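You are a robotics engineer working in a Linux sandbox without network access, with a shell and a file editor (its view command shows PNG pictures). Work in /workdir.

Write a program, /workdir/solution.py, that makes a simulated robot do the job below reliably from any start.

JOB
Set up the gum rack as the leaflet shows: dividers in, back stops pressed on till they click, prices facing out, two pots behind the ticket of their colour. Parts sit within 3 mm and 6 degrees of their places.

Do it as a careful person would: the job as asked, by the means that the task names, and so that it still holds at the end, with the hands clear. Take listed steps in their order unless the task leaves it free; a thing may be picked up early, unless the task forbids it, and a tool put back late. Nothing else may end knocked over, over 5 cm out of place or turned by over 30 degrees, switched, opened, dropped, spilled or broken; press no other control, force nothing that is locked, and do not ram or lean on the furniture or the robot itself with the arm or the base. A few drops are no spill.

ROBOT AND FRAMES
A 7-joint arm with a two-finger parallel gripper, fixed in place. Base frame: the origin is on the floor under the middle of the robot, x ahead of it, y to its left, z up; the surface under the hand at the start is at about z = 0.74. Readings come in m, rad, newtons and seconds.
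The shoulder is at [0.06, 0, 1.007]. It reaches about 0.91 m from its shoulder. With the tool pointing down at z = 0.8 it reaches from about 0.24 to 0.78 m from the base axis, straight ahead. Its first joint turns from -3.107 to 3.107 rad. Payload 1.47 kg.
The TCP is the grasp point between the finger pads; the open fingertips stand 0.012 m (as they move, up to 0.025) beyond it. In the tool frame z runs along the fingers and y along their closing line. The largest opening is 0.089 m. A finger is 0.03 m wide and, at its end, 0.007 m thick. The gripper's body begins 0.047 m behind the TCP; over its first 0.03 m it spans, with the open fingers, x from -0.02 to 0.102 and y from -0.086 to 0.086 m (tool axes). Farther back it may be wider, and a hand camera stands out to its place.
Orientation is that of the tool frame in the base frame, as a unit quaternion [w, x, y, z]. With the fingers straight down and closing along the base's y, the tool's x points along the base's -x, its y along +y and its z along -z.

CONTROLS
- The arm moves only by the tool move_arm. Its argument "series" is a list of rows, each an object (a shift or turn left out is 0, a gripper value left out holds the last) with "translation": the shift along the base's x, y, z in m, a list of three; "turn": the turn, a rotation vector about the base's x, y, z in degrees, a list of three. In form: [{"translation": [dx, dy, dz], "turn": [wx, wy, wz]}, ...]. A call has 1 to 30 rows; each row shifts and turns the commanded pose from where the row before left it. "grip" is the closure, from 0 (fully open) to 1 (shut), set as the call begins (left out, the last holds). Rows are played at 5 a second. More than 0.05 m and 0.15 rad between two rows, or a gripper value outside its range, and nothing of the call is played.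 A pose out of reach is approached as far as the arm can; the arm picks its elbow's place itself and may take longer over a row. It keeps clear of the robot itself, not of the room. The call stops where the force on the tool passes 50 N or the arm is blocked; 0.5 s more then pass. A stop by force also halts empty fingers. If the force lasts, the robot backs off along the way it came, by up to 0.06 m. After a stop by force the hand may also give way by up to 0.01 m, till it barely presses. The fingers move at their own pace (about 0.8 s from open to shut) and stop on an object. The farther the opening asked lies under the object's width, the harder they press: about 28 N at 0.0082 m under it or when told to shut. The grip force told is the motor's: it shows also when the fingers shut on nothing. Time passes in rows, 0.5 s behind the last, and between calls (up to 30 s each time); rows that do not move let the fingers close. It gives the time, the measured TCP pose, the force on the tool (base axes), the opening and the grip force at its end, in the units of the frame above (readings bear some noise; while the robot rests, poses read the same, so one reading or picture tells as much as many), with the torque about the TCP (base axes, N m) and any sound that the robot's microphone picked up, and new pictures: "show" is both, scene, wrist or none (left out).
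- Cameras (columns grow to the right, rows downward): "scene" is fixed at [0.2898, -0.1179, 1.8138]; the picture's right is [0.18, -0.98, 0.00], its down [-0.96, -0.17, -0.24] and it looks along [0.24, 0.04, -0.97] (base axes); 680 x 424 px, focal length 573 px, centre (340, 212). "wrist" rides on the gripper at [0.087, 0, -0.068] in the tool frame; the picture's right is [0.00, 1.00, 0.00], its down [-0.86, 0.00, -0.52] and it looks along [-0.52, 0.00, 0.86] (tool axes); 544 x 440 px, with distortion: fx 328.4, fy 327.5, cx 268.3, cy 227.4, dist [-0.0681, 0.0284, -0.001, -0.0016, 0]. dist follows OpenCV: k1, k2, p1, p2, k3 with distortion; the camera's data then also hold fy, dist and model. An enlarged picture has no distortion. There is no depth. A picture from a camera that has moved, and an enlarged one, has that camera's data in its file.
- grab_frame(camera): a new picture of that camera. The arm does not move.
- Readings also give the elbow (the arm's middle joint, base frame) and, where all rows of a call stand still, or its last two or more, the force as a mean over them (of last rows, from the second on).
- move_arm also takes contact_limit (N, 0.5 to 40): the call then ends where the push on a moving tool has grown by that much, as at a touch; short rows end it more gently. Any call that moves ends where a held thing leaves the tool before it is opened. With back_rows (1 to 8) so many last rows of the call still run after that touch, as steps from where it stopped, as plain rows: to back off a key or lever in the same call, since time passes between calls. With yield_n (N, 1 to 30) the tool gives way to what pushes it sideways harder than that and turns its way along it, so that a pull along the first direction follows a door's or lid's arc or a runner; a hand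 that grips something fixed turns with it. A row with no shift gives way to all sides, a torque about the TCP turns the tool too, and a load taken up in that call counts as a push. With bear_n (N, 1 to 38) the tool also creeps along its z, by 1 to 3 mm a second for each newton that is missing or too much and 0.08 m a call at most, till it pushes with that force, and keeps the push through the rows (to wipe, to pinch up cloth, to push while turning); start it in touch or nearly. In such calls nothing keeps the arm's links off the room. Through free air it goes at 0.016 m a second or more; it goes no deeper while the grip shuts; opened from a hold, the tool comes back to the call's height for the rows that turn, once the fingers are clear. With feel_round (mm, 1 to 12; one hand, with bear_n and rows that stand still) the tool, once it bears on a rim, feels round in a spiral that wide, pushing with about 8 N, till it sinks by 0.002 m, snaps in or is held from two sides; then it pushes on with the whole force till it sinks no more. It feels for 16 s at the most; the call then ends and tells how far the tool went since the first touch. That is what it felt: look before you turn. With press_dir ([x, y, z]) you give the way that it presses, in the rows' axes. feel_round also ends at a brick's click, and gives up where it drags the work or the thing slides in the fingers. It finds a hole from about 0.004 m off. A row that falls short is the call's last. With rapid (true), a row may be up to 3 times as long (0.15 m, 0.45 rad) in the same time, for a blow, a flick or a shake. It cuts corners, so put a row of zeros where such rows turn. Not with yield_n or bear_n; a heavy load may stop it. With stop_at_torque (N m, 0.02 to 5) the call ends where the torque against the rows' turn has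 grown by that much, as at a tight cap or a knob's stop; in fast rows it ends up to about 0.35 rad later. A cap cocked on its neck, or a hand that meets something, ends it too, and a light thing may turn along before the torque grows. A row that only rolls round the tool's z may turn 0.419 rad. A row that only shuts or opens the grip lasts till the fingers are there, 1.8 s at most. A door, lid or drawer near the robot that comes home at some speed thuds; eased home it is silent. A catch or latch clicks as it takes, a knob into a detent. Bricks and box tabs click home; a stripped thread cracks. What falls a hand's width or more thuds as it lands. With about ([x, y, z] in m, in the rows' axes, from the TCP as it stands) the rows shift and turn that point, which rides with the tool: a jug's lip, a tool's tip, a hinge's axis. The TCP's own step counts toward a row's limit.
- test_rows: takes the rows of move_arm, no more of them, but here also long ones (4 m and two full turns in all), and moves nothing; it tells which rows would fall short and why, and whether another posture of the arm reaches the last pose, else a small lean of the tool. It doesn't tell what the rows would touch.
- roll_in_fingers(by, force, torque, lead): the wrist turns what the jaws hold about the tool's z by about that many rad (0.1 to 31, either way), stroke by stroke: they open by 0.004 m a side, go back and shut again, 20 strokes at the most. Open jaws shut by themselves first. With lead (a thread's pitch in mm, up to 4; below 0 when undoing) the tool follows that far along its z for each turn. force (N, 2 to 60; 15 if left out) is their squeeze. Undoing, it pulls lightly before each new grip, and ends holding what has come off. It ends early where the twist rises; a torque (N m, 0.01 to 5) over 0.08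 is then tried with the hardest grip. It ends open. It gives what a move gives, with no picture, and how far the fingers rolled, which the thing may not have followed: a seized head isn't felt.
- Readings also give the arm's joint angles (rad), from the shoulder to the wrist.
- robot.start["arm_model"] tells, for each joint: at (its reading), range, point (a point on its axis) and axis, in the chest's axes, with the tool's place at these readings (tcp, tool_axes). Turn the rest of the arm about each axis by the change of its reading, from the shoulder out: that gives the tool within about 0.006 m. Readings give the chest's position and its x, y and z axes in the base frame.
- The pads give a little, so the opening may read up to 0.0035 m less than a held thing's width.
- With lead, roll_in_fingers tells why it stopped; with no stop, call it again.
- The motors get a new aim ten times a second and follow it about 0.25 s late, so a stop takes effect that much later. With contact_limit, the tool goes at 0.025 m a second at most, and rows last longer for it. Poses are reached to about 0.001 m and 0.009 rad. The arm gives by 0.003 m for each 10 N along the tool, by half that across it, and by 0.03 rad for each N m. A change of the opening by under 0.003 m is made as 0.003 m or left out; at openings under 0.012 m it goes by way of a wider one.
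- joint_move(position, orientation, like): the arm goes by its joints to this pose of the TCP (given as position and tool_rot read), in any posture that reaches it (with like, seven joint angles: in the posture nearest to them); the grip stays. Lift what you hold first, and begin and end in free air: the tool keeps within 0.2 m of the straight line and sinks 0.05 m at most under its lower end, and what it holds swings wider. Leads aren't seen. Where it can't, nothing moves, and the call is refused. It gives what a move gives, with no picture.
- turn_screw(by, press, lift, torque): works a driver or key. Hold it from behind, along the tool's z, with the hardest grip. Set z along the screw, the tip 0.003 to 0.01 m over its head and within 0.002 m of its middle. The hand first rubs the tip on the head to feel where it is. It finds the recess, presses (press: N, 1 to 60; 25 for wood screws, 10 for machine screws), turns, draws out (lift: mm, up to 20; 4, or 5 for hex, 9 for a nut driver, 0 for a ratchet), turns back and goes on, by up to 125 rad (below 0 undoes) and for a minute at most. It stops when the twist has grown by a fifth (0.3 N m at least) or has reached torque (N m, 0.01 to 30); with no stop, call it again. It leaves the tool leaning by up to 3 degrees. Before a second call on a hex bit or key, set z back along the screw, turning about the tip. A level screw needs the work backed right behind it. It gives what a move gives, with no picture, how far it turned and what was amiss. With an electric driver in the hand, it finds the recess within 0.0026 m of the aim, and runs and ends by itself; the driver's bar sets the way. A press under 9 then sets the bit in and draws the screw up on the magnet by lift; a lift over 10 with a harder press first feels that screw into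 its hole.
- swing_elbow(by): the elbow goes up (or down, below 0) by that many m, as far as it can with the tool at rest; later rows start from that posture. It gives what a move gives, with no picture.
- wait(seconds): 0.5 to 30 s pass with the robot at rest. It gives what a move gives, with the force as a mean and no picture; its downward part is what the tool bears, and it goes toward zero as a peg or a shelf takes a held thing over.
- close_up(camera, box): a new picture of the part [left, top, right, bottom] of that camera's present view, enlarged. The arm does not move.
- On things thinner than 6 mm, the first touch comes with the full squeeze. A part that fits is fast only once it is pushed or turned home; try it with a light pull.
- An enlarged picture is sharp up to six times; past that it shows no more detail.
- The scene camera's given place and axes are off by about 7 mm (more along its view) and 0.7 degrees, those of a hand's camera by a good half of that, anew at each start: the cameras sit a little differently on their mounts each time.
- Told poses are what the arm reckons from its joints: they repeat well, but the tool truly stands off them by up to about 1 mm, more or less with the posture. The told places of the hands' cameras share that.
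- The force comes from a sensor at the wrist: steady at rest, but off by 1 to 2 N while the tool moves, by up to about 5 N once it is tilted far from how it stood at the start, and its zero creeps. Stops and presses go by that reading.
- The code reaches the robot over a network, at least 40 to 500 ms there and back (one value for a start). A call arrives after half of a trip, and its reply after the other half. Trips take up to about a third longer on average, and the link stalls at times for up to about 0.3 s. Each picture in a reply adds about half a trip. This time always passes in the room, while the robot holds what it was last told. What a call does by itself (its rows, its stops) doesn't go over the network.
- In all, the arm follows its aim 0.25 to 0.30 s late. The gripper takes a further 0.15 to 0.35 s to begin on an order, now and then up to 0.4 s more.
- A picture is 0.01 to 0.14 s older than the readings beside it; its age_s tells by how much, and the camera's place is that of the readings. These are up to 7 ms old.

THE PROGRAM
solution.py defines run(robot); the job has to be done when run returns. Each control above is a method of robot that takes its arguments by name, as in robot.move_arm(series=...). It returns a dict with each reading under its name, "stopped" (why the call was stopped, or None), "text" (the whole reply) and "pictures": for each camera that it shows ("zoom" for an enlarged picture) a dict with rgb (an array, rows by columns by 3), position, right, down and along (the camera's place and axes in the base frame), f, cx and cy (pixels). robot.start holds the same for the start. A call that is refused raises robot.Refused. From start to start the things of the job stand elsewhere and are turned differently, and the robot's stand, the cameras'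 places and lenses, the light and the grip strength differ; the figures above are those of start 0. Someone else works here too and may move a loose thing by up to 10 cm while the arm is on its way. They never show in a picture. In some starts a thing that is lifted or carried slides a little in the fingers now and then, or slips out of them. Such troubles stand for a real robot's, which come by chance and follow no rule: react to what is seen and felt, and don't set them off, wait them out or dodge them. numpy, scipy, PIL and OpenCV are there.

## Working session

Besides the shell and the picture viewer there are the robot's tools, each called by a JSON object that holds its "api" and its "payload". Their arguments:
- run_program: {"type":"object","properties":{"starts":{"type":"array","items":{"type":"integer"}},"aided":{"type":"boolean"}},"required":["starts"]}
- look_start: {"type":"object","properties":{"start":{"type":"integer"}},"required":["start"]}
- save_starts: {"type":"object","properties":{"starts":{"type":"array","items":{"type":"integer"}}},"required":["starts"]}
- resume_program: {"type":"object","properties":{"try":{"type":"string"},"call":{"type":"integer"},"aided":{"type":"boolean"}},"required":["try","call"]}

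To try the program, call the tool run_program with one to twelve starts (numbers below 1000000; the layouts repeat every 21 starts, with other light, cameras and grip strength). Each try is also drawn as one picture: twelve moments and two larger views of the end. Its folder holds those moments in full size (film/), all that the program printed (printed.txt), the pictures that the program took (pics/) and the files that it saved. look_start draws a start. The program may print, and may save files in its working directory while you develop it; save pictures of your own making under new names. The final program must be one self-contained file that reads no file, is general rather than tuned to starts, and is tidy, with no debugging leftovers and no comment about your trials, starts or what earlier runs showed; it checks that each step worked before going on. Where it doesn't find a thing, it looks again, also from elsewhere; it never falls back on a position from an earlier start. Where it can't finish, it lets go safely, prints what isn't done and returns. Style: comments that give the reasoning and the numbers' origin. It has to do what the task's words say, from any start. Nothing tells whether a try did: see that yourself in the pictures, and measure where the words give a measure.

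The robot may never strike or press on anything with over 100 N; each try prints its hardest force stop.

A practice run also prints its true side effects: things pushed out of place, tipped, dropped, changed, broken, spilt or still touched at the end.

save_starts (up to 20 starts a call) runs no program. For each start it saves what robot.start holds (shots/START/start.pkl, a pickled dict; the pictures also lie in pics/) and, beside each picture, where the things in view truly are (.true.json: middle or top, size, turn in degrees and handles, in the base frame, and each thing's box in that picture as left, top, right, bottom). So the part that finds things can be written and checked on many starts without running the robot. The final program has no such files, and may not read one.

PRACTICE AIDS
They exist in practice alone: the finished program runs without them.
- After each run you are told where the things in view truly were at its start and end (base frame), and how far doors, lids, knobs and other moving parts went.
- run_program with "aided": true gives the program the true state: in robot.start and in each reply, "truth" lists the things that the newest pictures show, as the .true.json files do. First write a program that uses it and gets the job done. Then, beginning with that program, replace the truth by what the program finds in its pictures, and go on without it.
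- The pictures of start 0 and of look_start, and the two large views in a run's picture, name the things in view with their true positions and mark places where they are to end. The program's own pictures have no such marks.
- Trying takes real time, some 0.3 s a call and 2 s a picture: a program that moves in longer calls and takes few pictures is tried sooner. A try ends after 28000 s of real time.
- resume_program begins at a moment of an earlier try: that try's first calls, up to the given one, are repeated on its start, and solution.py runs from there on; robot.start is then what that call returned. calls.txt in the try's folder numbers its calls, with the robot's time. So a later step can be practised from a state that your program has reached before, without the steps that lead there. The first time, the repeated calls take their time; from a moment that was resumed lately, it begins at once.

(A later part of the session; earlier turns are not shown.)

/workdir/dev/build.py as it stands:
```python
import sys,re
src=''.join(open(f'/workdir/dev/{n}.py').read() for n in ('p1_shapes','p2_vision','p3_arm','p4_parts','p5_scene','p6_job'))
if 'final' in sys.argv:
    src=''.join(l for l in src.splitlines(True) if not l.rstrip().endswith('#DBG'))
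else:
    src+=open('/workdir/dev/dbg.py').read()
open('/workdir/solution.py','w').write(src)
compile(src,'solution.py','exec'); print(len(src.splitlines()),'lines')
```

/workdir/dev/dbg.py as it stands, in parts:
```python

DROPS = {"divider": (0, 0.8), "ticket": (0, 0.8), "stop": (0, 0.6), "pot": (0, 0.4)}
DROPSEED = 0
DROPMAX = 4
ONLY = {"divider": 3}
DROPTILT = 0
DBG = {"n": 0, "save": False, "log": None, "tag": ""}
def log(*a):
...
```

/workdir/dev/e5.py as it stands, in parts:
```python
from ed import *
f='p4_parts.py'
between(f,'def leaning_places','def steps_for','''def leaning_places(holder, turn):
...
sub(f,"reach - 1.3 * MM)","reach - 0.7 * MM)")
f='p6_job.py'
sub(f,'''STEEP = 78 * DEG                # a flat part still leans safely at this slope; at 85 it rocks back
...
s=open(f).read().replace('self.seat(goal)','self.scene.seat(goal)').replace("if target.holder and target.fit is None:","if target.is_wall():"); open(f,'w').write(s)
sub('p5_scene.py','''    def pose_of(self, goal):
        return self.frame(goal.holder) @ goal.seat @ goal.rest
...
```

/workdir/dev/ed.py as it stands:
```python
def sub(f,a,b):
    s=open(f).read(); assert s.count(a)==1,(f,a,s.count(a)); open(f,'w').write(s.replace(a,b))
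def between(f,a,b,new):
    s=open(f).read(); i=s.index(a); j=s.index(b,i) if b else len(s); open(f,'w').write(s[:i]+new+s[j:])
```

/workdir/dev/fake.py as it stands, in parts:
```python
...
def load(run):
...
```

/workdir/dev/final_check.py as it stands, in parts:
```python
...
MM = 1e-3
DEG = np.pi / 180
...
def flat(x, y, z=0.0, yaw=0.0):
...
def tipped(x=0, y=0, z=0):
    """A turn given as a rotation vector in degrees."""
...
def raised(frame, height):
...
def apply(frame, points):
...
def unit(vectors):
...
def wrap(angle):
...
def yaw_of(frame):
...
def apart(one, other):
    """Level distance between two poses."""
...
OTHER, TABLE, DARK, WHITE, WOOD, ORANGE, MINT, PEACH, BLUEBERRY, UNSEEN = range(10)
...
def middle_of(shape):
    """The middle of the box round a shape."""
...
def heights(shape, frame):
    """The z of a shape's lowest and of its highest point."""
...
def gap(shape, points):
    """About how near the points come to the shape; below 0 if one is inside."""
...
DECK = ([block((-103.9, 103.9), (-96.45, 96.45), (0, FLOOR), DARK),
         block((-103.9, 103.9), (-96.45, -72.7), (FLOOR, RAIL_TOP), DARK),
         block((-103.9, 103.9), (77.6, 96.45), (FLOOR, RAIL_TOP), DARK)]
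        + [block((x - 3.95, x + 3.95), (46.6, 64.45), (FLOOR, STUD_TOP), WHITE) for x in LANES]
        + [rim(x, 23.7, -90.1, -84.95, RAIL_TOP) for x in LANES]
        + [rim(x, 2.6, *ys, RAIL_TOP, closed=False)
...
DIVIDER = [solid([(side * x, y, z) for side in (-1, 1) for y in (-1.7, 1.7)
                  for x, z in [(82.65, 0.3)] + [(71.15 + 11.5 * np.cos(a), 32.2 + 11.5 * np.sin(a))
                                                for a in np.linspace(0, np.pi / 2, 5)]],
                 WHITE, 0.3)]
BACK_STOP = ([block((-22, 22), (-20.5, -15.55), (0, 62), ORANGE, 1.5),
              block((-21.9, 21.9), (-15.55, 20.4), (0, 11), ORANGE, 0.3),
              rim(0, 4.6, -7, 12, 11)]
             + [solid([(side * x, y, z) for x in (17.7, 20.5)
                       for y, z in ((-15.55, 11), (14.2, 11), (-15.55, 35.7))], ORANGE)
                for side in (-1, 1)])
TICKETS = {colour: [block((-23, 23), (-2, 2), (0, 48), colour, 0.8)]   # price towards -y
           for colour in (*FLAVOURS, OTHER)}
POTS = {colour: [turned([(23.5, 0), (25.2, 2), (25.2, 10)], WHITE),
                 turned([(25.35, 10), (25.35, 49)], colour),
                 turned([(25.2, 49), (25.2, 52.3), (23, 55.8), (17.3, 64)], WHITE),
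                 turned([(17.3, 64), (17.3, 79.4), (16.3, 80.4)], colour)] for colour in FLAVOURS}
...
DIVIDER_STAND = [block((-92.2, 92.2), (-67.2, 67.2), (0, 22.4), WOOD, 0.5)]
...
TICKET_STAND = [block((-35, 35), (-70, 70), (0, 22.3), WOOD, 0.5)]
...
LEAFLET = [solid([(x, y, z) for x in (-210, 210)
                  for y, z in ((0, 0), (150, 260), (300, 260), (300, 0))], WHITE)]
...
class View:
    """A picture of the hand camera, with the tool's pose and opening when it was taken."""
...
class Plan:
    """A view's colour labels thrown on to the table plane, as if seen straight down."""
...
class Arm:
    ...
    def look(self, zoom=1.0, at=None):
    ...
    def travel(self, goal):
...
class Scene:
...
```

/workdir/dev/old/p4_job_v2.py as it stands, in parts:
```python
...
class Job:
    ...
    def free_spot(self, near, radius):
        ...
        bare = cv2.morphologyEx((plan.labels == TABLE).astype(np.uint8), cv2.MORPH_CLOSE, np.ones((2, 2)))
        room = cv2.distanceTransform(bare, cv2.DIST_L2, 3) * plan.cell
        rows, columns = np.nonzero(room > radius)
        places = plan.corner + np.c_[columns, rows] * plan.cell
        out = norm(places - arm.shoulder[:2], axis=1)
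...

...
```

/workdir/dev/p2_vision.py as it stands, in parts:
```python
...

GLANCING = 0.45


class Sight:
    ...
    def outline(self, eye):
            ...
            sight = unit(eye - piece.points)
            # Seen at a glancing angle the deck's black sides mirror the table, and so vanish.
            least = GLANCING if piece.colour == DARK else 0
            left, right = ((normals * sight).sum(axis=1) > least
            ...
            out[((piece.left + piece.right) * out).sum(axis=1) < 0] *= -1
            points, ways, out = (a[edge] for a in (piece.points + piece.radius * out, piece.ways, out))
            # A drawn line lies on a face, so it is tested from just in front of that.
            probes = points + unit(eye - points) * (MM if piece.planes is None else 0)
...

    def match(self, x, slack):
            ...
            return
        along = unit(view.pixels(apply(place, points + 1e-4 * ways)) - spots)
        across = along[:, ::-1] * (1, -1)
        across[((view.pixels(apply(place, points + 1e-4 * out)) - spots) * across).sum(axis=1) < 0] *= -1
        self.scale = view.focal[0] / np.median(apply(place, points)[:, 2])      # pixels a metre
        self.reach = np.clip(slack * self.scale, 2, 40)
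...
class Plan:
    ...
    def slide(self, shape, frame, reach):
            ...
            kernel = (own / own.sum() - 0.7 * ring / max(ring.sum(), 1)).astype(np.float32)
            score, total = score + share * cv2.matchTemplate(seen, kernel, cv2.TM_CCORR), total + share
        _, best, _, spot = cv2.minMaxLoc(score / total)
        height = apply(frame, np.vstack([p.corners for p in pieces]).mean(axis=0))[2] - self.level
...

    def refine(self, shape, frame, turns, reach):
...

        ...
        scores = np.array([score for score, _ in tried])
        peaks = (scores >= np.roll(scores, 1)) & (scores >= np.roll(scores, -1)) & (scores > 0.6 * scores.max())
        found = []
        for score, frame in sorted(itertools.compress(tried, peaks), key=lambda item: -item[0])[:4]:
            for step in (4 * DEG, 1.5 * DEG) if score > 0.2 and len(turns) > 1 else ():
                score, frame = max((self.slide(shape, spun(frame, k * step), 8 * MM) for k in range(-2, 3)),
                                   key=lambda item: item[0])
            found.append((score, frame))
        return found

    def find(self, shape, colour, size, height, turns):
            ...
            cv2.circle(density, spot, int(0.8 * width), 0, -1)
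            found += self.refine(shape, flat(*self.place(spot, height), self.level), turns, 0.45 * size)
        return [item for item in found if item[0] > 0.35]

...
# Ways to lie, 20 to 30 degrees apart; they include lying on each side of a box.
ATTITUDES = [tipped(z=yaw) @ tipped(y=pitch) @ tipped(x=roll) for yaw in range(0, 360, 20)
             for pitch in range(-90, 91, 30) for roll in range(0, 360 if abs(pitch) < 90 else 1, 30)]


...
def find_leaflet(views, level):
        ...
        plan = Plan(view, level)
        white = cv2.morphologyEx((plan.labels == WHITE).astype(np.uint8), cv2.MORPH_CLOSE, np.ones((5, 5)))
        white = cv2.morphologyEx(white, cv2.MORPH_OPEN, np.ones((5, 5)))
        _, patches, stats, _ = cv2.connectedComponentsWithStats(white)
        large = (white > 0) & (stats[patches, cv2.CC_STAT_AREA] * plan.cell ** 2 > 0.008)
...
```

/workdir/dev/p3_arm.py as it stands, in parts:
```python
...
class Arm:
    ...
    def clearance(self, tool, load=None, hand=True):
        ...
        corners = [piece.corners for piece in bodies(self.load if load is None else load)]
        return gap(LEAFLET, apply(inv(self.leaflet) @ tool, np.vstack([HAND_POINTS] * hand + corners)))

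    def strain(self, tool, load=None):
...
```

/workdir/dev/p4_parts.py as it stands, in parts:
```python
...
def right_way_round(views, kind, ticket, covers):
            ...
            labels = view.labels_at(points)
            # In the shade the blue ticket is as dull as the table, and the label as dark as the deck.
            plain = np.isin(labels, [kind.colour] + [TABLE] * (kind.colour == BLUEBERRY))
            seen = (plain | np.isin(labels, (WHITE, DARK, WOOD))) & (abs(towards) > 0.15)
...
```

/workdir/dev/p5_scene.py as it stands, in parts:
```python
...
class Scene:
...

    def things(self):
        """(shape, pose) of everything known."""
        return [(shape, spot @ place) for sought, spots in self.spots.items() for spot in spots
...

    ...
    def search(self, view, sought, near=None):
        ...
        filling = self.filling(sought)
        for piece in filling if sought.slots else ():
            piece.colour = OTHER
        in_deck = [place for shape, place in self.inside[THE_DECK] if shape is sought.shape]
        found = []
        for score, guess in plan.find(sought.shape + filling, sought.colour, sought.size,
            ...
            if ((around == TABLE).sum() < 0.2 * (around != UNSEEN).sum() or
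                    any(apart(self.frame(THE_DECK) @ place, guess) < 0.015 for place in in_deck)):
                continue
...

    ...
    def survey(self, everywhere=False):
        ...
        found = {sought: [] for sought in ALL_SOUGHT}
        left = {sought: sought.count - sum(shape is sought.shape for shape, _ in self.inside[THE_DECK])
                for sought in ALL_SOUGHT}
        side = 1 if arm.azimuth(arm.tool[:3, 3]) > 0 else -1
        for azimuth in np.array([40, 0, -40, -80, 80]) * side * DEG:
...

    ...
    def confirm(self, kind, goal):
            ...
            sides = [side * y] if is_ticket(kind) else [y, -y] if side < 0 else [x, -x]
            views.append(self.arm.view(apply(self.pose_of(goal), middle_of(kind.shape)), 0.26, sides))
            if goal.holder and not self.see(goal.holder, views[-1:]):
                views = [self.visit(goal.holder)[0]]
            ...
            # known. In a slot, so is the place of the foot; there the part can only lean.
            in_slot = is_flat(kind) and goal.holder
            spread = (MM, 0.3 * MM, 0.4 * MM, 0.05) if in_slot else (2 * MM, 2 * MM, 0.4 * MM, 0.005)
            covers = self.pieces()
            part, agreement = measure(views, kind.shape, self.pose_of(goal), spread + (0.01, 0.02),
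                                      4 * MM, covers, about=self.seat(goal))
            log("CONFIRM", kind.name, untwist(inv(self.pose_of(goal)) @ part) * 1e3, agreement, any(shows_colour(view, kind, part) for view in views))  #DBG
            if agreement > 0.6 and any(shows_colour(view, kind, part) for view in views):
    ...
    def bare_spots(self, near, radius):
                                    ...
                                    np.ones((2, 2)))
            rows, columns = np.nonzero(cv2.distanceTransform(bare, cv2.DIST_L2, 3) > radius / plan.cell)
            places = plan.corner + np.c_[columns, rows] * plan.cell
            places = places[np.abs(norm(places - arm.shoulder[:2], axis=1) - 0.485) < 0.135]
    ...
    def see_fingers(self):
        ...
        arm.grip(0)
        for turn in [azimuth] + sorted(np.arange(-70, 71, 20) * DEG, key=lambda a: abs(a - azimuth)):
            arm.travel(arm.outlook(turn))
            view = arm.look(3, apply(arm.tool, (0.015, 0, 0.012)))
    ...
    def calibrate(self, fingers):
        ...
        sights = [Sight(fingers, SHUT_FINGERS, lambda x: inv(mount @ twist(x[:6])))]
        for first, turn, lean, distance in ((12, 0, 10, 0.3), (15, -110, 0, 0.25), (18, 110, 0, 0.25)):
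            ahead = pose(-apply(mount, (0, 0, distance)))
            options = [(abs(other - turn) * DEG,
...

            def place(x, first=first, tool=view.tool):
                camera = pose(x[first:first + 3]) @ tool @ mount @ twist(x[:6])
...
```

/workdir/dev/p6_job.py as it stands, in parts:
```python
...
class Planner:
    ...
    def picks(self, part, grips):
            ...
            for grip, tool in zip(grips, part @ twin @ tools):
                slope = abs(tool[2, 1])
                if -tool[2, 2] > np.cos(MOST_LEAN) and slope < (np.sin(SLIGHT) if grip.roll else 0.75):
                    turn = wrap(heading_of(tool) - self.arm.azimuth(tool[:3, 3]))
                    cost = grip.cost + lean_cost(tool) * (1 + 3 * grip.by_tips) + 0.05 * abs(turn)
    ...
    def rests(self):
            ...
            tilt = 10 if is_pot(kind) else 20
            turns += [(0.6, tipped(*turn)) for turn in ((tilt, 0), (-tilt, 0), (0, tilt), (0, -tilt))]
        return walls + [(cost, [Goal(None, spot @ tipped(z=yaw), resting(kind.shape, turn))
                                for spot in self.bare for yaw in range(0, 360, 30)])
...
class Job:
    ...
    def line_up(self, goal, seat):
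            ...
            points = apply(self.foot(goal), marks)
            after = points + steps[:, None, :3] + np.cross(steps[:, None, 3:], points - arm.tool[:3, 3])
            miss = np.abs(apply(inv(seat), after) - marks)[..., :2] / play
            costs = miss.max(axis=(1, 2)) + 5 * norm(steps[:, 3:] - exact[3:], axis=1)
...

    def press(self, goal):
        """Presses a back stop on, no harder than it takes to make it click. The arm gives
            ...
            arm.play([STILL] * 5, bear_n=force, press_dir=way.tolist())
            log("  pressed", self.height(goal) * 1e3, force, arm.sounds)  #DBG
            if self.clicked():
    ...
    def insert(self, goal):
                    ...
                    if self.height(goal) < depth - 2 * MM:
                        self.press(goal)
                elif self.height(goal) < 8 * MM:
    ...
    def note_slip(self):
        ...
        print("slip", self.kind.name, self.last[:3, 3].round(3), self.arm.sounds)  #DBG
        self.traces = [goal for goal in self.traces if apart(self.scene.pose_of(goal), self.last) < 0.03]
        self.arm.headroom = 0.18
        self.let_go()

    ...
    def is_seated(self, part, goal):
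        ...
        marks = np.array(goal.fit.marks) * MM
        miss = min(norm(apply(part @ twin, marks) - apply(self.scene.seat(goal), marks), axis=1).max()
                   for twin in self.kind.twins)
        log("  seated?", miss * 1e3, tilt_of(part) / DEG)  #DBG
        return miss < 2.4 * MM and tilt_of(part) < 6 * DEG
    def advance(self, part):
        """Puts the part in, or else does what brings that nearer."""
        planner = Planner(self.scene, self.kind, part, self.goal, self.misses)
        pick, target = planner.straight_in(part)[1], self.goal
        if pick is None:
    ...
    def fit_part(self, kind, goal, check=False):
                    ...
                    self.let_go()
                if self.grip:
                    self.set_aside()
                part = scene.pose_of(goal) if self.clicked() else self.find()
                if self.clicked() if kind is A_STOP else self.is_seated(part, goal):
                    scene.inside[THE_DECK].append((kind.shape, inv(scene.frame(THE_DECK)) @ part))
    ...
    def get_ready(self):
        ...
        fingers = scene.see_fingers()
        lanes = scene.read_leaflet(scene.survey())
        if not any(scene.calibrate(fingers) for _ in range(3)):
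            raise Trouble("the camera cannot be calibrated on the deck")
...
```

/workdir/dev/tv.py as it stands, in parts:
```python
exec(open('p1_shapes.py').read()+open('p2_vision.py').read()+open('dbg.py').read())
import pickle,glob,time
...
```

```bash
cd /workdir/dev && python3 - <<'EOF'
from ed import *
V,A,P,S,J='p2_vision.py','p3_arm.py','p4_parts.py','p5_scene.py','p6_job.py'
sub(V,'''GLANCING = 0.45
''','''# Seen at under 27 degrees (this sine), the deck's black sides mirror the table, and so vanish.
GLANCING = 0.45
''')
sub(V,'''            # Seen at a glancing angle the deck's black sides mirror the table, and so vanish.
''','')
sub(V,'''            points, ways, out = (a[edge] for a in (piece.points + piece.radius * out, piece.ways, out))
''','''            points = piece.points + piece.radius * out
            points, ways, out = points[edge], piece.ways[edge], out[edge]
''')
sub(V,'''        along = unit(view.pixels(apply(place, points + 1e-4 * ways)) - spots)
        across = along[:, ::-1] * (1, -1)
        across[((view.pixels(apply(place, points + 1e-4 * out)) - spots) * across).sum(axis=1) < 0] *= -1
''','''        along, outwards = (unit(view.pixels(apply(place, points + 1e-4 * way)) - spots)
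                           for way in (ways, out))
        across = along[:, ::-1] * (1, -1)
        across[(outwards * across).sum(axis=1) < 0] *= -1
''')
sub(V,'''            score, total = score + share * cv2.matchTemplate(seen, kernel, cv2.TM_CCORR), total + share
''','''            score = score + share * cv2.matchTemplate(seen, kernel, cv2.TM_CCORR)
            total += share
''')
sub(V,'''        peaks = (scores >= np.roll(scores, 1)) & (scores >= np.roll(scores, -1)) & (scores > 0.6 * scores.max())
''','''        peaks = (scores >= np.roll(scores, 1)) & (scores >= np.roll(scores, -1))
        peaks &= scores > 0.6 * scores.max()
''')
sub(V,'''                score, frame = max((self.slide(shape, spun(frame, k * step), 8 * MM) for k in range(-2, 3)),
                                   key=lambda item: item[0])
''','''                score, frame = max((self.slide(shape, spun(frame, k * step), 8 * MM)
                                    for k in range(-2, 3)), key=lambda item: item[0])
''')
sub(V,'''            found += self.refine(shape, flat(*self.place(spot, height), self.level), turns, 0.45 * size)
''','''            guess = flat(*self.place(spot, height), self.level)
            found += self.refine(shape, guess, turns, 0.45 * size)
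''')
sub(V,'''ATTITUDES = [tipped(z=yaw) @ tipped(y=pitch) @ tipped(x=roll) for yaw in range(0, 360, 20)
             for pitch in range(-90, 91, 30) for roll in range(0, 360 if abs(pitch) < 90 else 1, 30)]''','''ATTITUDES = [tipped(z=yaw) @ tipped(y=pitch) @ tipped(x=roll)
             for yaw in range(0, 360, 20) for pitch in range(-90, 91, 30)
             for roll in range(0, 360 if abs(pitch) < 90 else 1, 30)]''')
sub(V,'''        white = cv2.morphologyEx((plan.labels == WHITE).astype(np.uint8), cv2.MORPH_CLOSE, np.ones((5, 5)))
        white = cv2.morphologyEx(white, cv2.MORPH_OPEN, np.ones((5, 5)))
''','''        white = (plan.labels == WHITE).astype(np.uint8)
        for cleaning in (cv2.MORPH_CLOSE, cv2.MORPH_OPEN):
            white = cv2.morphologyEx(white, cleaning, np.ones((5, 5)))
''')
sub(A,'''        return gap(LEAFLET, apply(inv(self.leaflet) @ tool, np.vstack([HAND_POINTS] * hand + corners)))
''','''        points = np.vstack([HAND_POINTS] * hand + corners)
        return gap(LEAFLET, apply(inv(self.leaflet) @ tool, points))
''')
sub(P,'''            # In the shade the blue ticket is as dull as the table, and the label as dark as the deck.
''','''            # In the shade the blue ticket is as dull as the table, and white as dark as the deck.
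''')
sub(S,'''        left = {sought: sought.count - sum(shape is sought.shape for shape, _ in self.inside[THE_DECK])
                for sought in ALL_SOUGHT}
''','''        left = {sought: sought.count - len(self.in_deck(sought)) for sought in ALL_SOUGHT}
''')
sub(S,'''        in_deck = [place for shape, place in self.inside[THE_DECK] if shape is sought.shape]
''','')
sub(S,'''                    any(apart(self.frame(THE_DECK) @ place, guess) < 0.015 for place in in_deck)):''','''                    any(apart(place, guess) < 0.015 for place in self.in_deck(sought))):''')
sub(S,'''    def things(self):
''','''    def in_deck(self, sought):
        """The poses of those of the sought things that have been put in."""
        return [self.frame(THE_DECK) @ place
                for shape, place in self.inside[THE_DECK] if shape is sought.shape]

    def things(self):
''')
sub(S,'''            views.append(self.arm.view(apply(self.pose_of(goal), middle_of(kind.shape)), 0.26, sides))
''','''            middle = apply(self.pose_of(goal), middle_of(kind.shape))
            views.append(self.arm.view(middle, 0.26, sides))
''')
sub(S,'''            in_slot = is_flat(kind) and goal.holder
            spread = (MM, 0.3 * MM, 0.4 * MM, 0.05) if in_slot else (2 * MM, 2 * MM, 0.4 * MM, 0.005)
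            covers = self.pieces()
            part, agreement = measure(views, kind.shape, self.pose_of(goal), spread + (0.01, 0.02),
                                      4 * MM, covers, about=self.seat(goal))
''','''            spread = ((MM, 0.3 * MM, 0.4 * MM, 0.05, 0.01, 0.02) if is_flat(kind) and goal.holder
                      else (2 * MM, 2 * MM, 0.4 * MM, 0.005, 0.01, 0.02))
            covers = self.pieces()
            part, agreement = measure(views, kind.shape, self.pose_of(goal), spread, 4 * MM,
                                      covers, about=self.seat(goal))
''')
sub(S,'''            rows, columns = np.nonzero(cv2.distanceTransform(bare, cv2.DIST_L2, 3) > radius / plan.cell)
''','''            room = cv2.distanceTransform(bare, cv2.DIST_L2, 3) * plan.cell
            rows, columns = np.nonzero(room > radius)
''')
sub(S,'''        for turn in [azimuth] + sorted(np.arange(-70, 71, 20) * DEG, key=lambda a: abs(a - azimuth)):
''','''        for turn in sorted([azimuth, *np.arange(-70, 71, 20) * DEG], key=lambda a: abs(a - azimuth)):
'''.replace("for turn in sorted([azimuth, *np.arange(-70, 71, 20) * DEG], key=lambda a: abs(a - azimuth)):","others = sorted(np.arange(-70, 71, 20) * DEG, key=lambda other: abs(other - azimuth))\n        for turn in [azimuth] + others:"))
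sub(S,'''        for first, turn, lean, distance in ((12, 0, 10, 0.3), (15, -110, 0, 0.25), (18, 110, 0, 0.25)):
''','''        for turn, lean, distance in ((0, 10, 0.3), (-110, 0, 0.25), (110, 0, 0.25)):
''')
sub(S,'''            def place(x, first=first, tool=view.tool):''','''            def place(x, first=9 + 3 * len(sights), tool=view.tool):''')
sub(J,'''                slope = abs(tool[2, 1])
                if -tool[2, 2] > np.cos(MOST_LEAN) and slope < (np.sin(SLIGHT) if grip.roll else 0.75):
''','''                most_slope = np.sin(SLIGHT) if grip.roll else 0.75
                if -tool[2, 2] > np.cos(MOST_LEAN) and abs(tool[2, 1]) < most_slope:
''')
sub(J,'''            turns += [(0.6, tipped(*turn)) for turn in ((tilt, 0), (-tilt, 0), (0, tilt), (0, -tilt))]
''','''            turns += [(0.6, tipped(x, y)) for way in (-tilt, tilt) for x, y in ((way, 0), (0, way))]
''')
sub(J,'''            after = points + steps[:, None, :3] + np.cross(steps[:, None, 3:], points - arm.tool[:3, 3])
''','''            levers = points - arm.tool[:3, 3]
            after = points + steps[:, None, :3] + np.cross(steps[:, None, 3:], levers)
''')
sub(J,'''        self.traces = [goal for goal in self.traces if apart(self.scene.pose_of(goal), self.last) < 0.03]
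''','''        self.traces = [goal for goal in self.traces
                       if apart(self.scene.pose_of(goal), self.last) < 0.03]
''')
sub(J,'''        miss = min(norm(apply(part @ twin, marks) - apply(self.scene.seat(goal), marks), axis=1).max()
                   for twin in self.kind.twins)
''','''        places = apply(self.scene.seat(goal), marks)
        miss = min(norm(apply(part @ twin, marks) - places, axis=1).max()
                   for twin in self.kind.twins)
''')
sub(J,'''        if self.grip:
            with contextlib.suppress(Slipped):
                arm.creep(raised(arm.tool, arm.level - heights(self.kind.shape, arm.tool @ self.held)[0]))
''','''        if self.grip:       # then it is lowered where it is, until it touches
            lowest = heights(self.kind.shape, arm.tool @ self.held)[0]
            with contextlib.suppress(Slipped):
                arm.creep(raised(arm.tool, arm.level - lowest))
''')
sub(J,'    def press(self, goal):','    def press(self):')
sub(J,'self.press(goal)','self.press()')
sub(J,'log("  pressed", self.height(goal) * 1e3','log("  pressed", self.height(self.goal) * 1e3')
EOF
python3 build.py; awk 'length>100 && !/#DBG/ {print FILENAME":"FNR": "$0}' p?_*.py
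```

```text
2388 lines
```

```bash
cd /workdir/dev && python3 - <<'EOF'
from ed import *
sub('p6_job.py','''        planner = Planner(self.scene, self.kind, part, self.goal, self.misses)
''','''        part = dbg_fake(self, part)  #DBG
        planner = Planner(self.scene, self.kind, part, self.goal, self.misses)
''')
sub('p6_job.py','''        lanes = scene.read_leaflet(scene.survey())
''','''        if FAKE: scene.read_leaflet(scene.survey()[:0] + [fingers][:0] + [arm.look()]); scene.calibrate(fingers)  #DBG
        lanes = scene.read_leaflet(scene.survey())
''')
s=open('dbg.py').read()
s=s.replace('DROPSEED = 0','DROPSEED = 0\nFAKE = True')
s+='''def dbg_fake(job, part):
    if not FAKE: return part
    seen = DBG.setdefault("faked", [])
    if job.goal in seen: return part
    seen.append(job.goal); scene = job.scene; n = len(seen)
    rng = np.random.default_rng(int(abs(part[0, 3]) * 1e5) + n)
    holder = job.kind.source if is_flat(job.kind) and n % 2 else THE_DECK
    old = scene.frame(holder); a = rng.uniform(1.6, 4.7); d = rng.uniform(0.01, 0.1)
    new = flat(d * np.cos(a), d * np.sin(a)) @ old @ tipped(z=rng.uniform(-20, 20))
    scene.spots[holder] = [new]
    log("FORCED FAKE", holder.name, d * 1e3)
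    if n == 9:
        real = job.put
        def put(goal):
            job.put = real; job.arm.travel(job.over(goal, 0)); job.give_up(); raise SystemExit
        job.put = put
    return part if holder is THE_DECK else new @ inv(old) @ part
'''
s=s.replace('DROPS = {"divider": (0, 0.8), "ticket": (0, 0.8), "stop": (0, 0.6), "pot": (0, 0.4)}','DROPS = {}  # {"divider": (0, 0.8), "ticket": (0, 0.8), "stop": (0, 0.6), "pot": (0, 0.4)}')
s=s.replace('ONLY = {"divider": 3}','ONLY = {"divider": 2, "stop": 1, "ticket": 2, "pot": 4}')
open('dbg.py','w').write(s)
EOF
python3 build.py
```

```text
2408 lines
```

{"api": "run_program", "payload": {"starts": [105,107,110], "aided": true}}

```text
start 105: the program ran to its end; ended at 645 s after 403 calls; force stops 0; side effects: none; picture: runs/023_start105/film.png
truly, at the start (base frame, m): lane deck middle [0.49, -0.055, 0.752], turned -19.0 degrees; lane divider middle [0.587, 0.215, 0.772], turned -92.0 degrees; lane divider middle [0.586, 0.181, 0.772], turned -92.0 degrees; lane divider middle [0.585, 0.147, 0.772], turned -92.0 degrees; lane divider middle [0.584, 0.113, 0.772], turned -92.0 degrees; mint price ticket middle [0.606, 0.306, 0.774], turned -89.0 degrees; mint gum pot middle [0.728, -0.412, 0.78], turned -10.0 degrees; mint gum pot middle [0.51, -0.244, 0.78], turned -36.0 degrees; peach price ticket middle [0.654, 0.307, 0.774], turned -89.0 degrees; peach gum pot middle [0.626, -0.261, 0.78], turned 33.0 degrees; peach gum pot middle [0.439, -0.328, 0.78], turned -16.0 degrees; blueberry price ticket middle [0.558, 0.304, 0.774], turned -89.0 degrees; blueberry gum pot middle [0.555, -0.418, 0.78], turned 72.0 degrees; blueberry gum pot middle [0.521, -0.328, 0.78], turned 21.0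 degrees; back stop middle [0.393, 0.305, 0.771], turned -84.0 degrees; back stop middle [0.758, 0.281, 0.771], turned -111.0 degrees
truly, at the end (base frame, m): lane deck middle [0.49, -0.055, 0.752], turned -19.0 degrees; lane divider middle [0.587, 0.214, 0.772], turned -92.0 degrees; lane divider middle [0.586, 0.18, 0.772], turned -92.0 degrees; lane divider middle [0.462, -0.043, 0.773], turned -19.0 degrees; lane divider middle [0.403, -0.022, 0.773], turned -19.0 degrees; mint price ticket middle [0.403, -0.118, 0.775], turned -19.0 degrees; mint gum pot middle [0.445, -0.322, 0.781], turned -100.0 degrees; mint gum pot middle [0.434, -0.03, 0.792], turned -114.0 degrees; peach price ticket middle [0.461, -0.138, 0.775], turned -19.0 degrees; peach gum pot middle [0.626, -0.261, 0.78], turned 33.0 degrees; peach gum pot middle [0.492, -0.05, 0.792], turned -82.0 degrees; blueberry price ticket middle [0.559, 0.305, 0.774], turned -89.0 degrees; blueberry gum pot middle [0.555, -0.418, 0.78], turned 72.0 degrees; blueberry gum pot middle [0.551, -0.071, 0.792], turned -57.0 degrees; back stop middle [0.449, 0.015, 0.782], turned -19.0 degrees; back stop middle [0.758, 0.281, 0.771], turned -111.0 degrees

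start 107: the program ran to its end; ended at 742 s after 458 calls; force stops 0; side effects: none; picture: runs/023_start107/film.png
truly, at the start (base frame, m): lane deck middle [0.259, -0.311, 0.752], turned -137.0 degrees; lane divider middle [0.631, -0.306, 0.772], turned -160.0 degrees; lane divider middle [0.599, -0.318, 0.772], turned -160.0 degrees; lane divider middle [0.567, -0.33, 0.772], turned -160.0 degrees; lane divider middle [0.535, -0.341, 0.772], turned -160.0 degrees; mint price ticket middle [0.61, -0.116, 0.774], turned -129.0 degrees; mint gum pot middle [0.173, -0.771, 0.78], turned -28.0 degrees; mint gum pot middle [0.308, -0.528, 0.78], turned -82.0 degrees; peach price ticket middle [0.647, -0.146, 0.774], turned -129.0 degrees; peach gum pot middle [0.362, -0.615, 0.78], turned -16.0 degrees; peach gum pot middle [0.054, -0.547, 0.78], turned -49.0 degrees; blueberry price ticket middle [0.572, -0.086, 0.774], turned -129.0 degrees; blueberry gum pot middle [0.223, -0.656, 0.78], turned 16.0 degrees; blueberry gum pot middle [0.146, -0.475, 0.78], turned 8.0 degrees; back stop middle [0.675, -0.016, 0.771], turned -129.0 degrees; back stop middle [0.786, -0.212, 0.771], turned -163.0 degrees
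truly, at the end (base frame, m): lane deck middle [0.259, -0.311, 0.752], turned -137.0 degrees; lane divider middle [0.631, -0.306, 0.772], turned -160.0 degrees; lane divider middle [0.599, -0.318, 0.772], turned -160.0 degrees; lane divider middle [0.283, -0.292, 0.773], turned -137.0 degrees; lane divider middle [0.33, -0.249, 0.773], turned -137.0 degrees; mint price ticket middle [0.246, -0.206, 0.775], turned -137.0 degrees; mint gum pot middle [0.149, -0.508, 0.781], turned 47.0 degrees; mint gum pot middle [0.309, -0.273, 0.792], turned -68.0 degrees; peach price ticket middle [0.199, -0.248, 0.775], turned -137.0 degrees; peach gum pot middle [0.263, -0.315, 0.792], turned -3.0 degrees; peach gum pot middle [0.054, -0.547, 0.78], turned -49.0 degrees; blueberry price ticket middle [0.572, -0.086, 0.774], turned -129.0 degrees; blueberry gum pot middle [0.223, -0.656, 0.78], turned 16.0 degrees; blueberry gum pot middle [0.219, -0.359, 0.792], turned 36.0 degrees; back stop middle [0.341, -0.308, 0.782], turned -137.0 degrees; back stop middle [0.786, -0.212, 0.771], turned -163.0 degrees

start 110: the program ran to its end; ended at 693 s after 367 calls; force stops 0; side effects: none; picture: runs/023_start110/film.png
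truly, at the start (base frame, m): lane deck middle [0.532, -0.104, 0.752], turned -1.0 degrees; lane divider middle [0.641, 0.166, 0.772], turned -89.0 degrees; lane divider middle [0.642, 0.132, 0.772], turned -89.0 degrees; lane divider middle [0.642, 0.098, 0.772], turned -89.0 degrees; lane divider middle [0.642, 0.064, 0.772], turned -89.0 degrees; mint price ticket middle [0.503, 0.283, 0.774], turned -87.0 degrees; mint gum pot middle [0.665, -0.468, 0.78], turned -8.0 degrees; mint gum pot middle [0.45, -0.265, 0.78], turned -14.0 degrees; peach price ticket middle [0.551, 0.285, 0.774], turned -87.0 degrees; peach gum pot middle [0.699, -0.199, 0.78], turned 25.0 degrees; peach gum pot middle [0.408, -0.449, 0.78], turned -158.0 degrees; blueberry price ticket middle [0.456, 0.28, 0.774], turned -87.0 degrees; blueberry gum pot middle [0.615, -0.36, 0.78], turned 51.0 degrees; blueberry gum pot middle [0.558, -0.273, 0.78], turned -129.0 degrees; back stop middle [0.466, 0.389, 0.771], turned -63.0 degrees; back stop middle [0.744, 0.258, 0.771], turned -125.0 degrees
truly, at the end (base frame, m): lane deck middle [0.532, -0.104, 0.752], turned -1.0 degrees; lane divider middle [0.641, 0.173, 0.772], turned -89.0 degrees; lane divider middle [0.641, 0.139, 0.772], turned -89.0 degrees; lane divider middle [0.501, -0.1, 0.773], turned -1.0 degrees; lane divider middle [0.439, -0.1, 0.773], turned -1.0 degrees; mint price ticket middle [0.469, -0.19, 0.775], turned 0.0 degrees; mint gum pot middle [0.498, -0.308, 0.781], turned -83.0 degrees; mint gum pot middle [0.47, -0.097, 0.792], turned -75.0 degrees; peach price ticket middle [0.532, -0.191, 0.775], turned -1.0 degrees; peach gum pot middle [0.699, -0.199, 0.78], turned 25.0 degrees; peach gum pot middle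 [0.532, -0.098, 0.792], turned 156.0 degrees; blueberry price ticket middle [0.455, 0.281, 0.774], turned -88.0 degrees; blueberry gum pot middle [0.615, -0.36, 0.78], turned 51.0 degrees; blueberry gum pot middle [0.595, -0.099, 0.792], turned 170.0 degrees; back stop middle [0.471, -0.05, 0.782], turned 0.0 degrees; back stop middle [0.744, 0.258, 0.771], turned -125.0 degrees
```

```bash
cd /workdir/dev; bash sum.sh ../runs/023_start1{05,07,10} | cut -c1-1200; grep -h "^leaflet\|^calibrated" ../runs/023_start1*/log.txt | cut -c1-150; grep -n "stopped in" ../runs/023_start110/log.txt | head -8 | cut -c1-130
```

```text
== ../runs/023_start105 [0.13 -0.10 -0.46 -0.40 -1.31 1.12] [1.00 0.93 0.97 0.99] <490.6 -54.
 FORCED |d: !divider is not where it was |d: -1.4 FORCED |d: d0.18 DECKMOVED [  visit deck MOVED 32.56] -1.5 FORCED |bs: d0.17 DECKMOVED [  visit deck MOVED 71.45] 1.0 p20 FORCED |mt4: d0.00 DECKMOVED [  visit deck MOVED 92.22] -2.2 FORCED |pt: !peach ticket is not where i [  visit ticket stand MOVED 70.58] |pt: -0.8 FORCED |mp: d0.19 DECKMOVED -0.6 FORCED |pp: d0.13 DECKMOVED [  visit deck MOVED 43.69] 0.5 FORCED |bp: d0.15 DECKMOVED [  visit deck GONE] [  visit deck MOVED 61.43] -0.1 FORCED |mp20: REST-None/20 -1.2

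== ../runs/023_start107 [-0.15 0.02 0.15 -0.04 1.05 -0.87] [1.00 0.91 0.99 0.98] <259.3 -311.
 FORCED |d: !divider is not where it was [  visit divider stand MOVED 77.95] |d: -0.9 FORCED |d: d0.07 DECKMOVED [  visit deck MOVED 47.15] -1.1 FORCED |bs: d0.23 DECKMOVED [  visit deck GONE] [  visit deck GONE] [  visit deck GONE] !no deck is to be seen REST-None/0 -0.7 |bs: d0.27 DECKMOVED [  visit deck MOVED 49.78] 0.9 p20 FORCED |mt: d0.07 DECKMOVED [  visit deck MOVED 98.13] -0.8 FORCED |pt: !peach ticket is not where i [  visit ticket stand MOVED 65.48] |pt: -0.1 FORCED |mp: d0.11 DECKMOVED [  visit deck MOVED 41.04] 0.0 FORCED |pp: d0.13 DECKMOVED [  visit deck MOVED 22.23] 0.3 FORCED |bp: d0.17 DECKMOVED -0.5 I1.3,0.1 FORCED |mp20: REST-None/20 -1.2

== ../runs/023_start110 [-0.04 -0.04 0.05 -0.37 -0.26 -0.25] [1.00 0.94 0.98 0.97] <532.4 -10
 FORCED |d: SLID[1.72,5.54,4.77/0.98 -6.0 FORCED |d: d0.09 DECKMOVED [  visit deck MOVED 63.53] -0.8 FORCED |bs: d0.14 DECKMOVED [  visit deck MOVED 20.14] 0.9 p20 FORCED |mt30: REST-deck/30 d0.14 DECKMOVED [  visit deck MOVED 34.22] -0.4 FORCED |pt: !peach ticket is not where i [  visit ticket stand MOVED 92.27] |pt: -0.6 FORCED |mp: d0.18 DECKMOVED [  visit deck MOVED 35.71] -0.7 FORCED |pp: d0.06 DECKMOVED [  visit deck MOVED 72.26] 0.1 FORCED |bp: d0.09 DECKMOVED [  visit deck MOVED 66.61] -0.4 FORCED |mp15: REST-None/15 -1.4

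leaflet <779.2 -212.0 740.0|0.0 0.0 -87.3> 0.20 []
leaflet <778.0 -103.8 740.0|0.0 0.0 -88.7> 0.42 [[6, 7, 8], None]
calibrated [0.81 0.16 -1.37 3.36 -8.32 -1.95] [1.00 0.93 0.96 0.98] <490.7 -54.8 739.1|-0.0 -0.1 -19.2>
leaflet <781.0 -104.0 739.1|0.0 0.0 -87.5> 0.43 [[6, 7, 8], [6, 7, 8], None]
calibrated [0.13 -0.10 -0.46 -0.40 -1.31 1.12] [1.00 0.93 0.97 0.99] <490.6 -54.4 739.4|0.1 -0.1 -19.2>
leaflet <453.2 -648.8 740.0|-0.0 -0.0 -135.4> 0.27 []
leaflet <453.2 -648.8 740.0|-0.0 -0.0 -135.4> 0.27 []
leaflet <503.4 -598.9 740.0|-0.0 -0.0 -135.2> 0.42 [[6, 7, 8], None, None]
calibrated [0.09 -0.19 -1.63 -0.22 -1.37 -4.37] [1.00 0.90 0.96 0.98] <259.2 -311.3 739.6|-0.1 -0.1 -137.2>
leaflet <503.1 -601.6 739.6|-0.0 -0.0 -135.4> 0.42 [[6, 7, 8], None, None, None, [6, 7, 8]]
calibrated [-0.15 0.02 0.15 -0.04 1.05 -0.87] [1.00 0.91 0.99 0.98] <259.3 -311.6 739.5|-0.1 -0.1 -137.1>
leaflet <793.2 -196.0 740.0|-0.0 -0.0 -92.8> 0.19 []
leaflet <802.6 -80.7 740.0|-0.0 -0.0 -94.2> 0.42 [[6, 7, 8], None]
calibrated [0.18 -0.80 -2.84 -3.82 -1.15 0.70] [1.00 0.95 0.97 0.97] <532.4 -104.2 740.6|-0.0 -0.2 -0.5>
leaflet <803.0 -82.3 740.6|-0.0 -0.0 -93.7> 0.43 [[6, 7, 8], [6, 7, 8], None]
calibrated [-0.04 -0.04 0.05 -0.37 -0.26 -0.25] [1.00 0.94 0.98 0.97] <532.4 -104.3 740.4|-0.0 -0.1 -0.5>
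675:      t 140.20 [439.40 -101.90 797.30] w 3.90 F [0.10 0.10 0.20] j [-0.18 0.07 -0.08 2.52 0.01 0.55 -1.83] stopped in row 9: t
676:  down -6.01 stopped in row 9: the force on the tool changed by as much as was asked; the commanded pose now lies on the row's
773:      t 195.80 [501.60 -101.90 796.60] w 3.90 F [0.10 0.10 0.40] j [-0.22 0.23 -0.00 2.31 0.00 0.60 -1.79] stopped in row 6: t
774:  down -0.78 stopped in row 6: the force on the tool changed by as much as was asked; the commanded pose now lies on the row's
875:      t 262.70 [471.80 -67.80 813.10] w 4.80 F [0.50 0.00 -0.50] j [0.64 0.14 -0.80 2.42 0.15 0.64 -0.27] stopped in row 5: th
876:  down 0.88 stopped in row 5: the force on the tool changed by as much as was asked; the commanded pose now lies on the row's 
995:      t 352.70 [475.20 -191.00 804.00] w 3.90 F [0.40 0.00 0.20] j [-0.07 0.59 -0.32 1.75 -0.01 1.33 2.76] stopped in row 6: t
996:  down -0.39 stopped in row 6: the force on the tool changed by as much as was asked; the commanded pose now lies on the row's
```

```bash
cd /workdir/dev && grep -n "cand deck\|visit deck\|^survey deck\|FAKE" ../runs/023_start107/log.txt | sed -n '12,40p' | cut -c1-150
```

```text
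304:  cand deck <253.3 -306.3 741.1|0.0 0.0 -46.6> 0.70 0.18
306:  cand deck <259.3 -312.0 738.8|0.0 0.1 42.7> 0.72 0.44
308:  cand deck <88.3 -109.5 740.1|0.0 0.0 -4.9> 0.42 0.19
310:  cand deck <91.6 -93.4 739.9|-0.0 -0.0 3.0> 0.41 0.11
312:  cand deck <92.1 -57.1 740.1|0.0 -0.0 89.8> 0.39 0.20
314:  cand deck <56.8 -83.1 740.2|0.0 -0.0 42.4> 0.37 0.11
316:  cand deck <93.1 -60.0 739.9|0.0 0.0 83.8> 0.37 0.14
318:  cand deck <288.8 -273.8 740.0|0.0 -0.0 -46.8> 0.45 0.09
320:  cand deck <101.2 -94.3 740.0|-0.0 -0.0 8.9> 0.40 0.11
322:  cand deck <223.4 -271.3 739.7|0.0 -0.0 37.9> 0.43 0.07
324:  cand deck <274.7 -270.8 740.1|0.0 0.0 -74.4> 0.39 0.10
325:  visit deck  1.62
335:  cand deck <260.1 -311.9 740.0|0.0 -0.0 -137.3> 0.65 0.89
337:  cand deck <259.9 -298.8 739.6|-0.0 0.0 -47.1> 0.57 0.35
339:  cand deck <259.7 -299.0 739.7|0.0 0.0 133.0> 0.55 0.21
341:  cand deck <255.9 -306.5 739.5|-0.0 0.0 43.0> 0.53 0.36
596:  cand deck <260.1 -311.3 739.4|0.0 0.0 -137.1> 0.53 0.97
598:  cand deck <252.5 -312.8 739.8|-0.0 0.0 -47.7> 0.49 0.15
600:  cand deck <250.1 -316.2 739.8|0.0 0.0 131.6> 0.47 0.36
602:  cand deck <260.0 -311.0 739.3|-0.0 -0.0 42.9> 0.46 0.43
619:survey deck 1.54 <260.1 -311.9 740.0|0.0 -0.0 -137.3>
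629:  cand deck <259.7 -311.4 739.7|-0.0 -0.1 -137.2> 0.86 0.90
631:  cand deck <254.5 -306.5 740.4|-0.0 0.0 132.2> 0.70 0.16
633:  cand deck <254.2 -309.4 739.1|-0.0 -0.1 -45.2> 0.68 0.18
635:  cand deck <260.4 -312.2 740.0|0.1 0.1 42.8> 0.73 0.43
637:  cand deck <84.9 -111.7 739.8|0.0 0.0 -6.9> 0.45 0.17
639:  cand deck <69.9 -106.9 739.7|-0.0 0.0 53.3> 0.41 0.10
641:  cand deck <91.3 -101.7 739.5|-0.0 0.0 95.0> 0.40 0.15
643:  cand deck <91.7 -92.4 739.7|-0.0 0.0 4.5> 0.43 0.10
```

```bash
cd /workdir/dev && n=$(grep -n "visit deck GONE" ../runs/023_start107/log.txt | head -1 | cut -d: -f1); sed -n "$((n-22)),$((n+130))p" ../runs/023_start107/log.txt | grep "cand deck\|visit\|^survey deck\|  t \|  deck" | sed 's/ F \[.*//' | cut -c1-110 | awk '!/cand deck/ || $NF>0.3' | head -30; sed -n "$((n-4)),$((n))p" ../runs/023_start107/log.txt | grep fit | tail -1
```

```text
      t 248.60 [660.80 -4.80 845.60] w 18.40
      t 251.20 [659.80 -4.70 800.90] w 18.40
      t 252.70 [659.70 -4.70 800.60] w 4.80
      t 254.30 [659.70 -3.90 820.70] w 4.80
      t 258.50 [290.50 -332.30 906.00] w 4.80
  deck <219.6 -341.0 739.4|-0.0 -0.0 -142.3> 0.23
      t 262.40 [231.90 -372.60 963.60] w 4.80
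  cand deck <330.2 -246.1 739.6|-0.0 -0.0 -137.2> 0.35 0.33
  visit deck GONE
      t 265.90 [443.70 -320.70 1099.70] w 4.80
      t 271.00 [559.60 -0.60 1099.20] w 4.80
   fit 386 [-0.97 -0.64 0.12 0.17 -0.17 5.74] agree 0.33 [458]
```

```bash
cd /workdir/dev && n=$(grep -n "visit deck GONE" ../runs/023_start107/log.txt | head -1 | cut -d: -f1); sed -n "$n,\$p" ../runs/023_start107/log.txt | grep "cand deck\|visit\|^survey deck\|TROUBLE" | cut -c1-110 | awk '!/cand deck/ || $NF>0.3' | head -14; python3 mont.py 2 m.png 1 0.9 ../runs/023_start107/fit386.jpg
```

```text
  visit deck GONE
survey deck
  visit deck GONE
survey deck
  visit deck GONE
TROUBLE no deck is to be seen
  cand deck <259.7 -311.2 739.1|-0.0 -0.0 -137.2> 0.40 0.98
  cand deck <259.7 -311.2 739.1|-0.0 -0.0 -137.1> 0.40 0.97
  visit deck MOVED 49.78
  visit ticket stand  0.19
  cand deck <258.7 -311.1 738.9|0.0 -0.1 -137.2> 0.65 0.98
  visit deck MOVED 98.13
  visit ticket stand  1.67
TROUBLE the peach ticket is not where it was
```

View /workdir/dev/m.png

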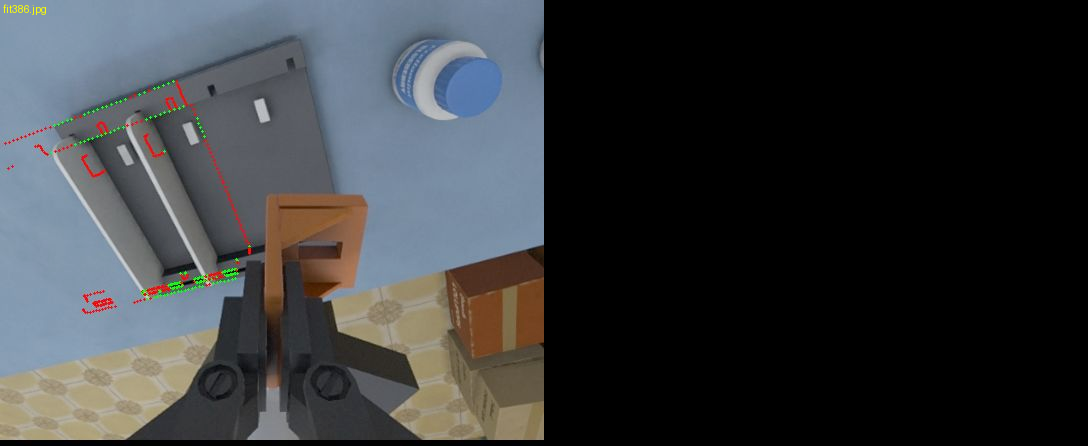

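```bash
cd /workdir/dev && python3 - <<'EOF'
from ed import *
sub('p5_scene.py','''        for piece in filling if sought.slots else ():
            piece.colour = OTHER
''','''        for piece in filling:       # a slot may be empty, and white sides are grey in the shade
            if sought.slots or piece.colour == WHITE:
                piece.colour = OTHER
''')
EOF
python3 build.py; cat tk.py | head -20; cat > tdeck.py <<'EOF'
exec(open('/workdir/dev/tk.py').read())
import sys
shapes = [DECK, DIVIDER, BACK_STOP, DIVIDER_STAND, TICKET_STAND, *TICKETS.values(), *POTS.values()]
log=lambda *a:None
for f in sys.argv[1:]:
    d=pickle.load(open(f,'rb')); p=d['pics'][0]
    tool=d['tools'][0] if 'tools' in d else d['tool']
    view=View(dict(p,rgb=cv2.imdecode(p['rgb'],1)),tool,d['w'],d['mount'],d['gain'][0])
    sc=Scene(arm); th=[(shapes[i],p) for i,p in d['things']]; deck=th[0][1]; arm.level=deck[2,3]
    sc.spots[THE_DECK]=[deck]; sc.inside[THE_DECK]=[(s,inv(deck)@p) for s,p in th[1:] if apart(p,deck)<0.115 and abs(p[2,3]-deck[2,3]-0.0113)<0.003]
    plan=Plan(view,arm.level,deck[:2,3],0.36); fill=sc.filling(THE_DECK)
    a=plan.slide(DECK+fill,deck,0.004)[0]
    for q in fill:
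        if q.colour==WHITE: q.colour=OTHER
    b=plan.slide(DECK+fill,deck,0.004)[0]
    r=sc.search(view,THE_DECK,deck)
    print(f[-24:],len(sc.inside[THE_DECK]),'%.2f %.2f'%(a,b),[(round(s,2),round(apart(p,deck)*1e3),round(wrap(yaw_of(p)-yaw_of(deck))/DEG)) for s,p in r])
EOF
export OMP_NUM_THREADS=1 OPENBLAS_NUM_THREADS=1; ls -d ../runs/014*; python3 tdeck.py ../runs/023_start107/held00{3,7,9}.pkl $(for r in ../runs/014*; do ls $r/held0{09,15,23,31}.pkl; done) 2>&1 | cut -c1-120
```

```text
2409 lines
import pickle,types,time,glob
exec(''.join(open(f'/workdir/dev/{n}.py').read() for n in ('p1_shapes','p2_vision','p3_arm','p4_parts','p5_scene','p6_job','dbg')))
np.set_printoptions(precision=2,suppress=True,linewidth=150)
rb=types.SimpleNamespace(start=pickle.load(open('/workdir/shots/3/start.pkl','rb')))
job=Job(rb); arm=job.arm
../runs/014_start43
../runs/014_start44
../runs/014_start46
../runs/014_start48
../runs/014_start49
../runs/014_start52
023_start107/held003.pkl 1 0.28 0.30 [(np.float64(1.58), 47, -11)]
023_start107/held007.pkl 2 0.17 0.31 [(np.float64(1.27), 49, 5)]
023_start107/held009.pkl 2 0.24 0.47 [(np.float64(1.56), 50, 6)]
/014_start43/held009.pkl 4 0.38 0.61 [(np.float64(1.56), 0, 0)]
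/014_start43/held015.pkl 6 0.37 0.60 []
/014_start43/held023.pkl 10 0.52 0.70 [(np.float64(1.48), 0, 0)]
/014_start43/held031.pkl 14 0.54 0.59 [(np.float64(1.4), 1, 0)]
/014_start44/held009.pkl 4 0.52 0.69 [(np.float64(1.42), 0, 0)]
/014_start44/held015.pkl 7 0.56 0.70 [(np.float64(1.4), 0, 0)]
/014_start44/held023.pkl 11 0.47 0.57 [(np.float64(1.31), 0, 0)]
/014_start44/held031.pkl 15 0.53 0.57 [(np.float64(1.36), 1, 0)]
/014_start46/held009.pkl 4 0.34 0.69 [(np.float64(1.53), 0, 0), (np.float64(1.25), 427, -98)]
/014_start46/held015.pkl 6 0.42 0.60 [(np.float64(1.56), 0, 0), (np.float64(1.24), 432, 82)]
/014_start46/held023.pkl 8 0.28 0.41 [(np.float64(1.04), 3, 0)]
/014_start46/held031.pkl 12 0.50 0.61 [(np.float64(1.33), 0, 0)]
/014_start48/held009.pkl 4 0.41 0.71 [(np.float64(1.39), 0, 0)]
/014_start48/held015.pkl 6 0.43 0.60 [(np.float64(1.32), 1, 0)]
/014_start48/held023.pkl 10 0.51 0.67 [(np.float64(1.38), 0, 0)]
/014_start48/held031.pkl 14 0.52 0.52 [(np.float64(1.07), 0, 0)]
/014_start49/held009.pkl 4 0.36 0.59 [(np.float64(1.3), 62, 0)]
/014_start49/held015.pkl 7 0.38 0.54 [(np.float64(1.08), 69, 0)]
/014_start49/held023.pkl 11 0.50 0.62 [(np.float64(1.36), 1, 0)]
/014_start49/held031.pkl 15 0.47 0.54 [(np.float64(1.2), 1, 0)]
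/014_start52/held009.pkl 4 0.48 0.68 [(np.float64(1.37), 0, 0)]
/014_start52/held015.pkl 7 0.51 0.70 [(np.float64(1.33), 0, 0)]
/014_start52/held023.pkl 9 0.50 0.58 [(np.float64(1.45), 0, 0)]
/014_start52/held031.pkl 13 0.53 0.63 [(np.float64(1.38), 1, 0)]
```

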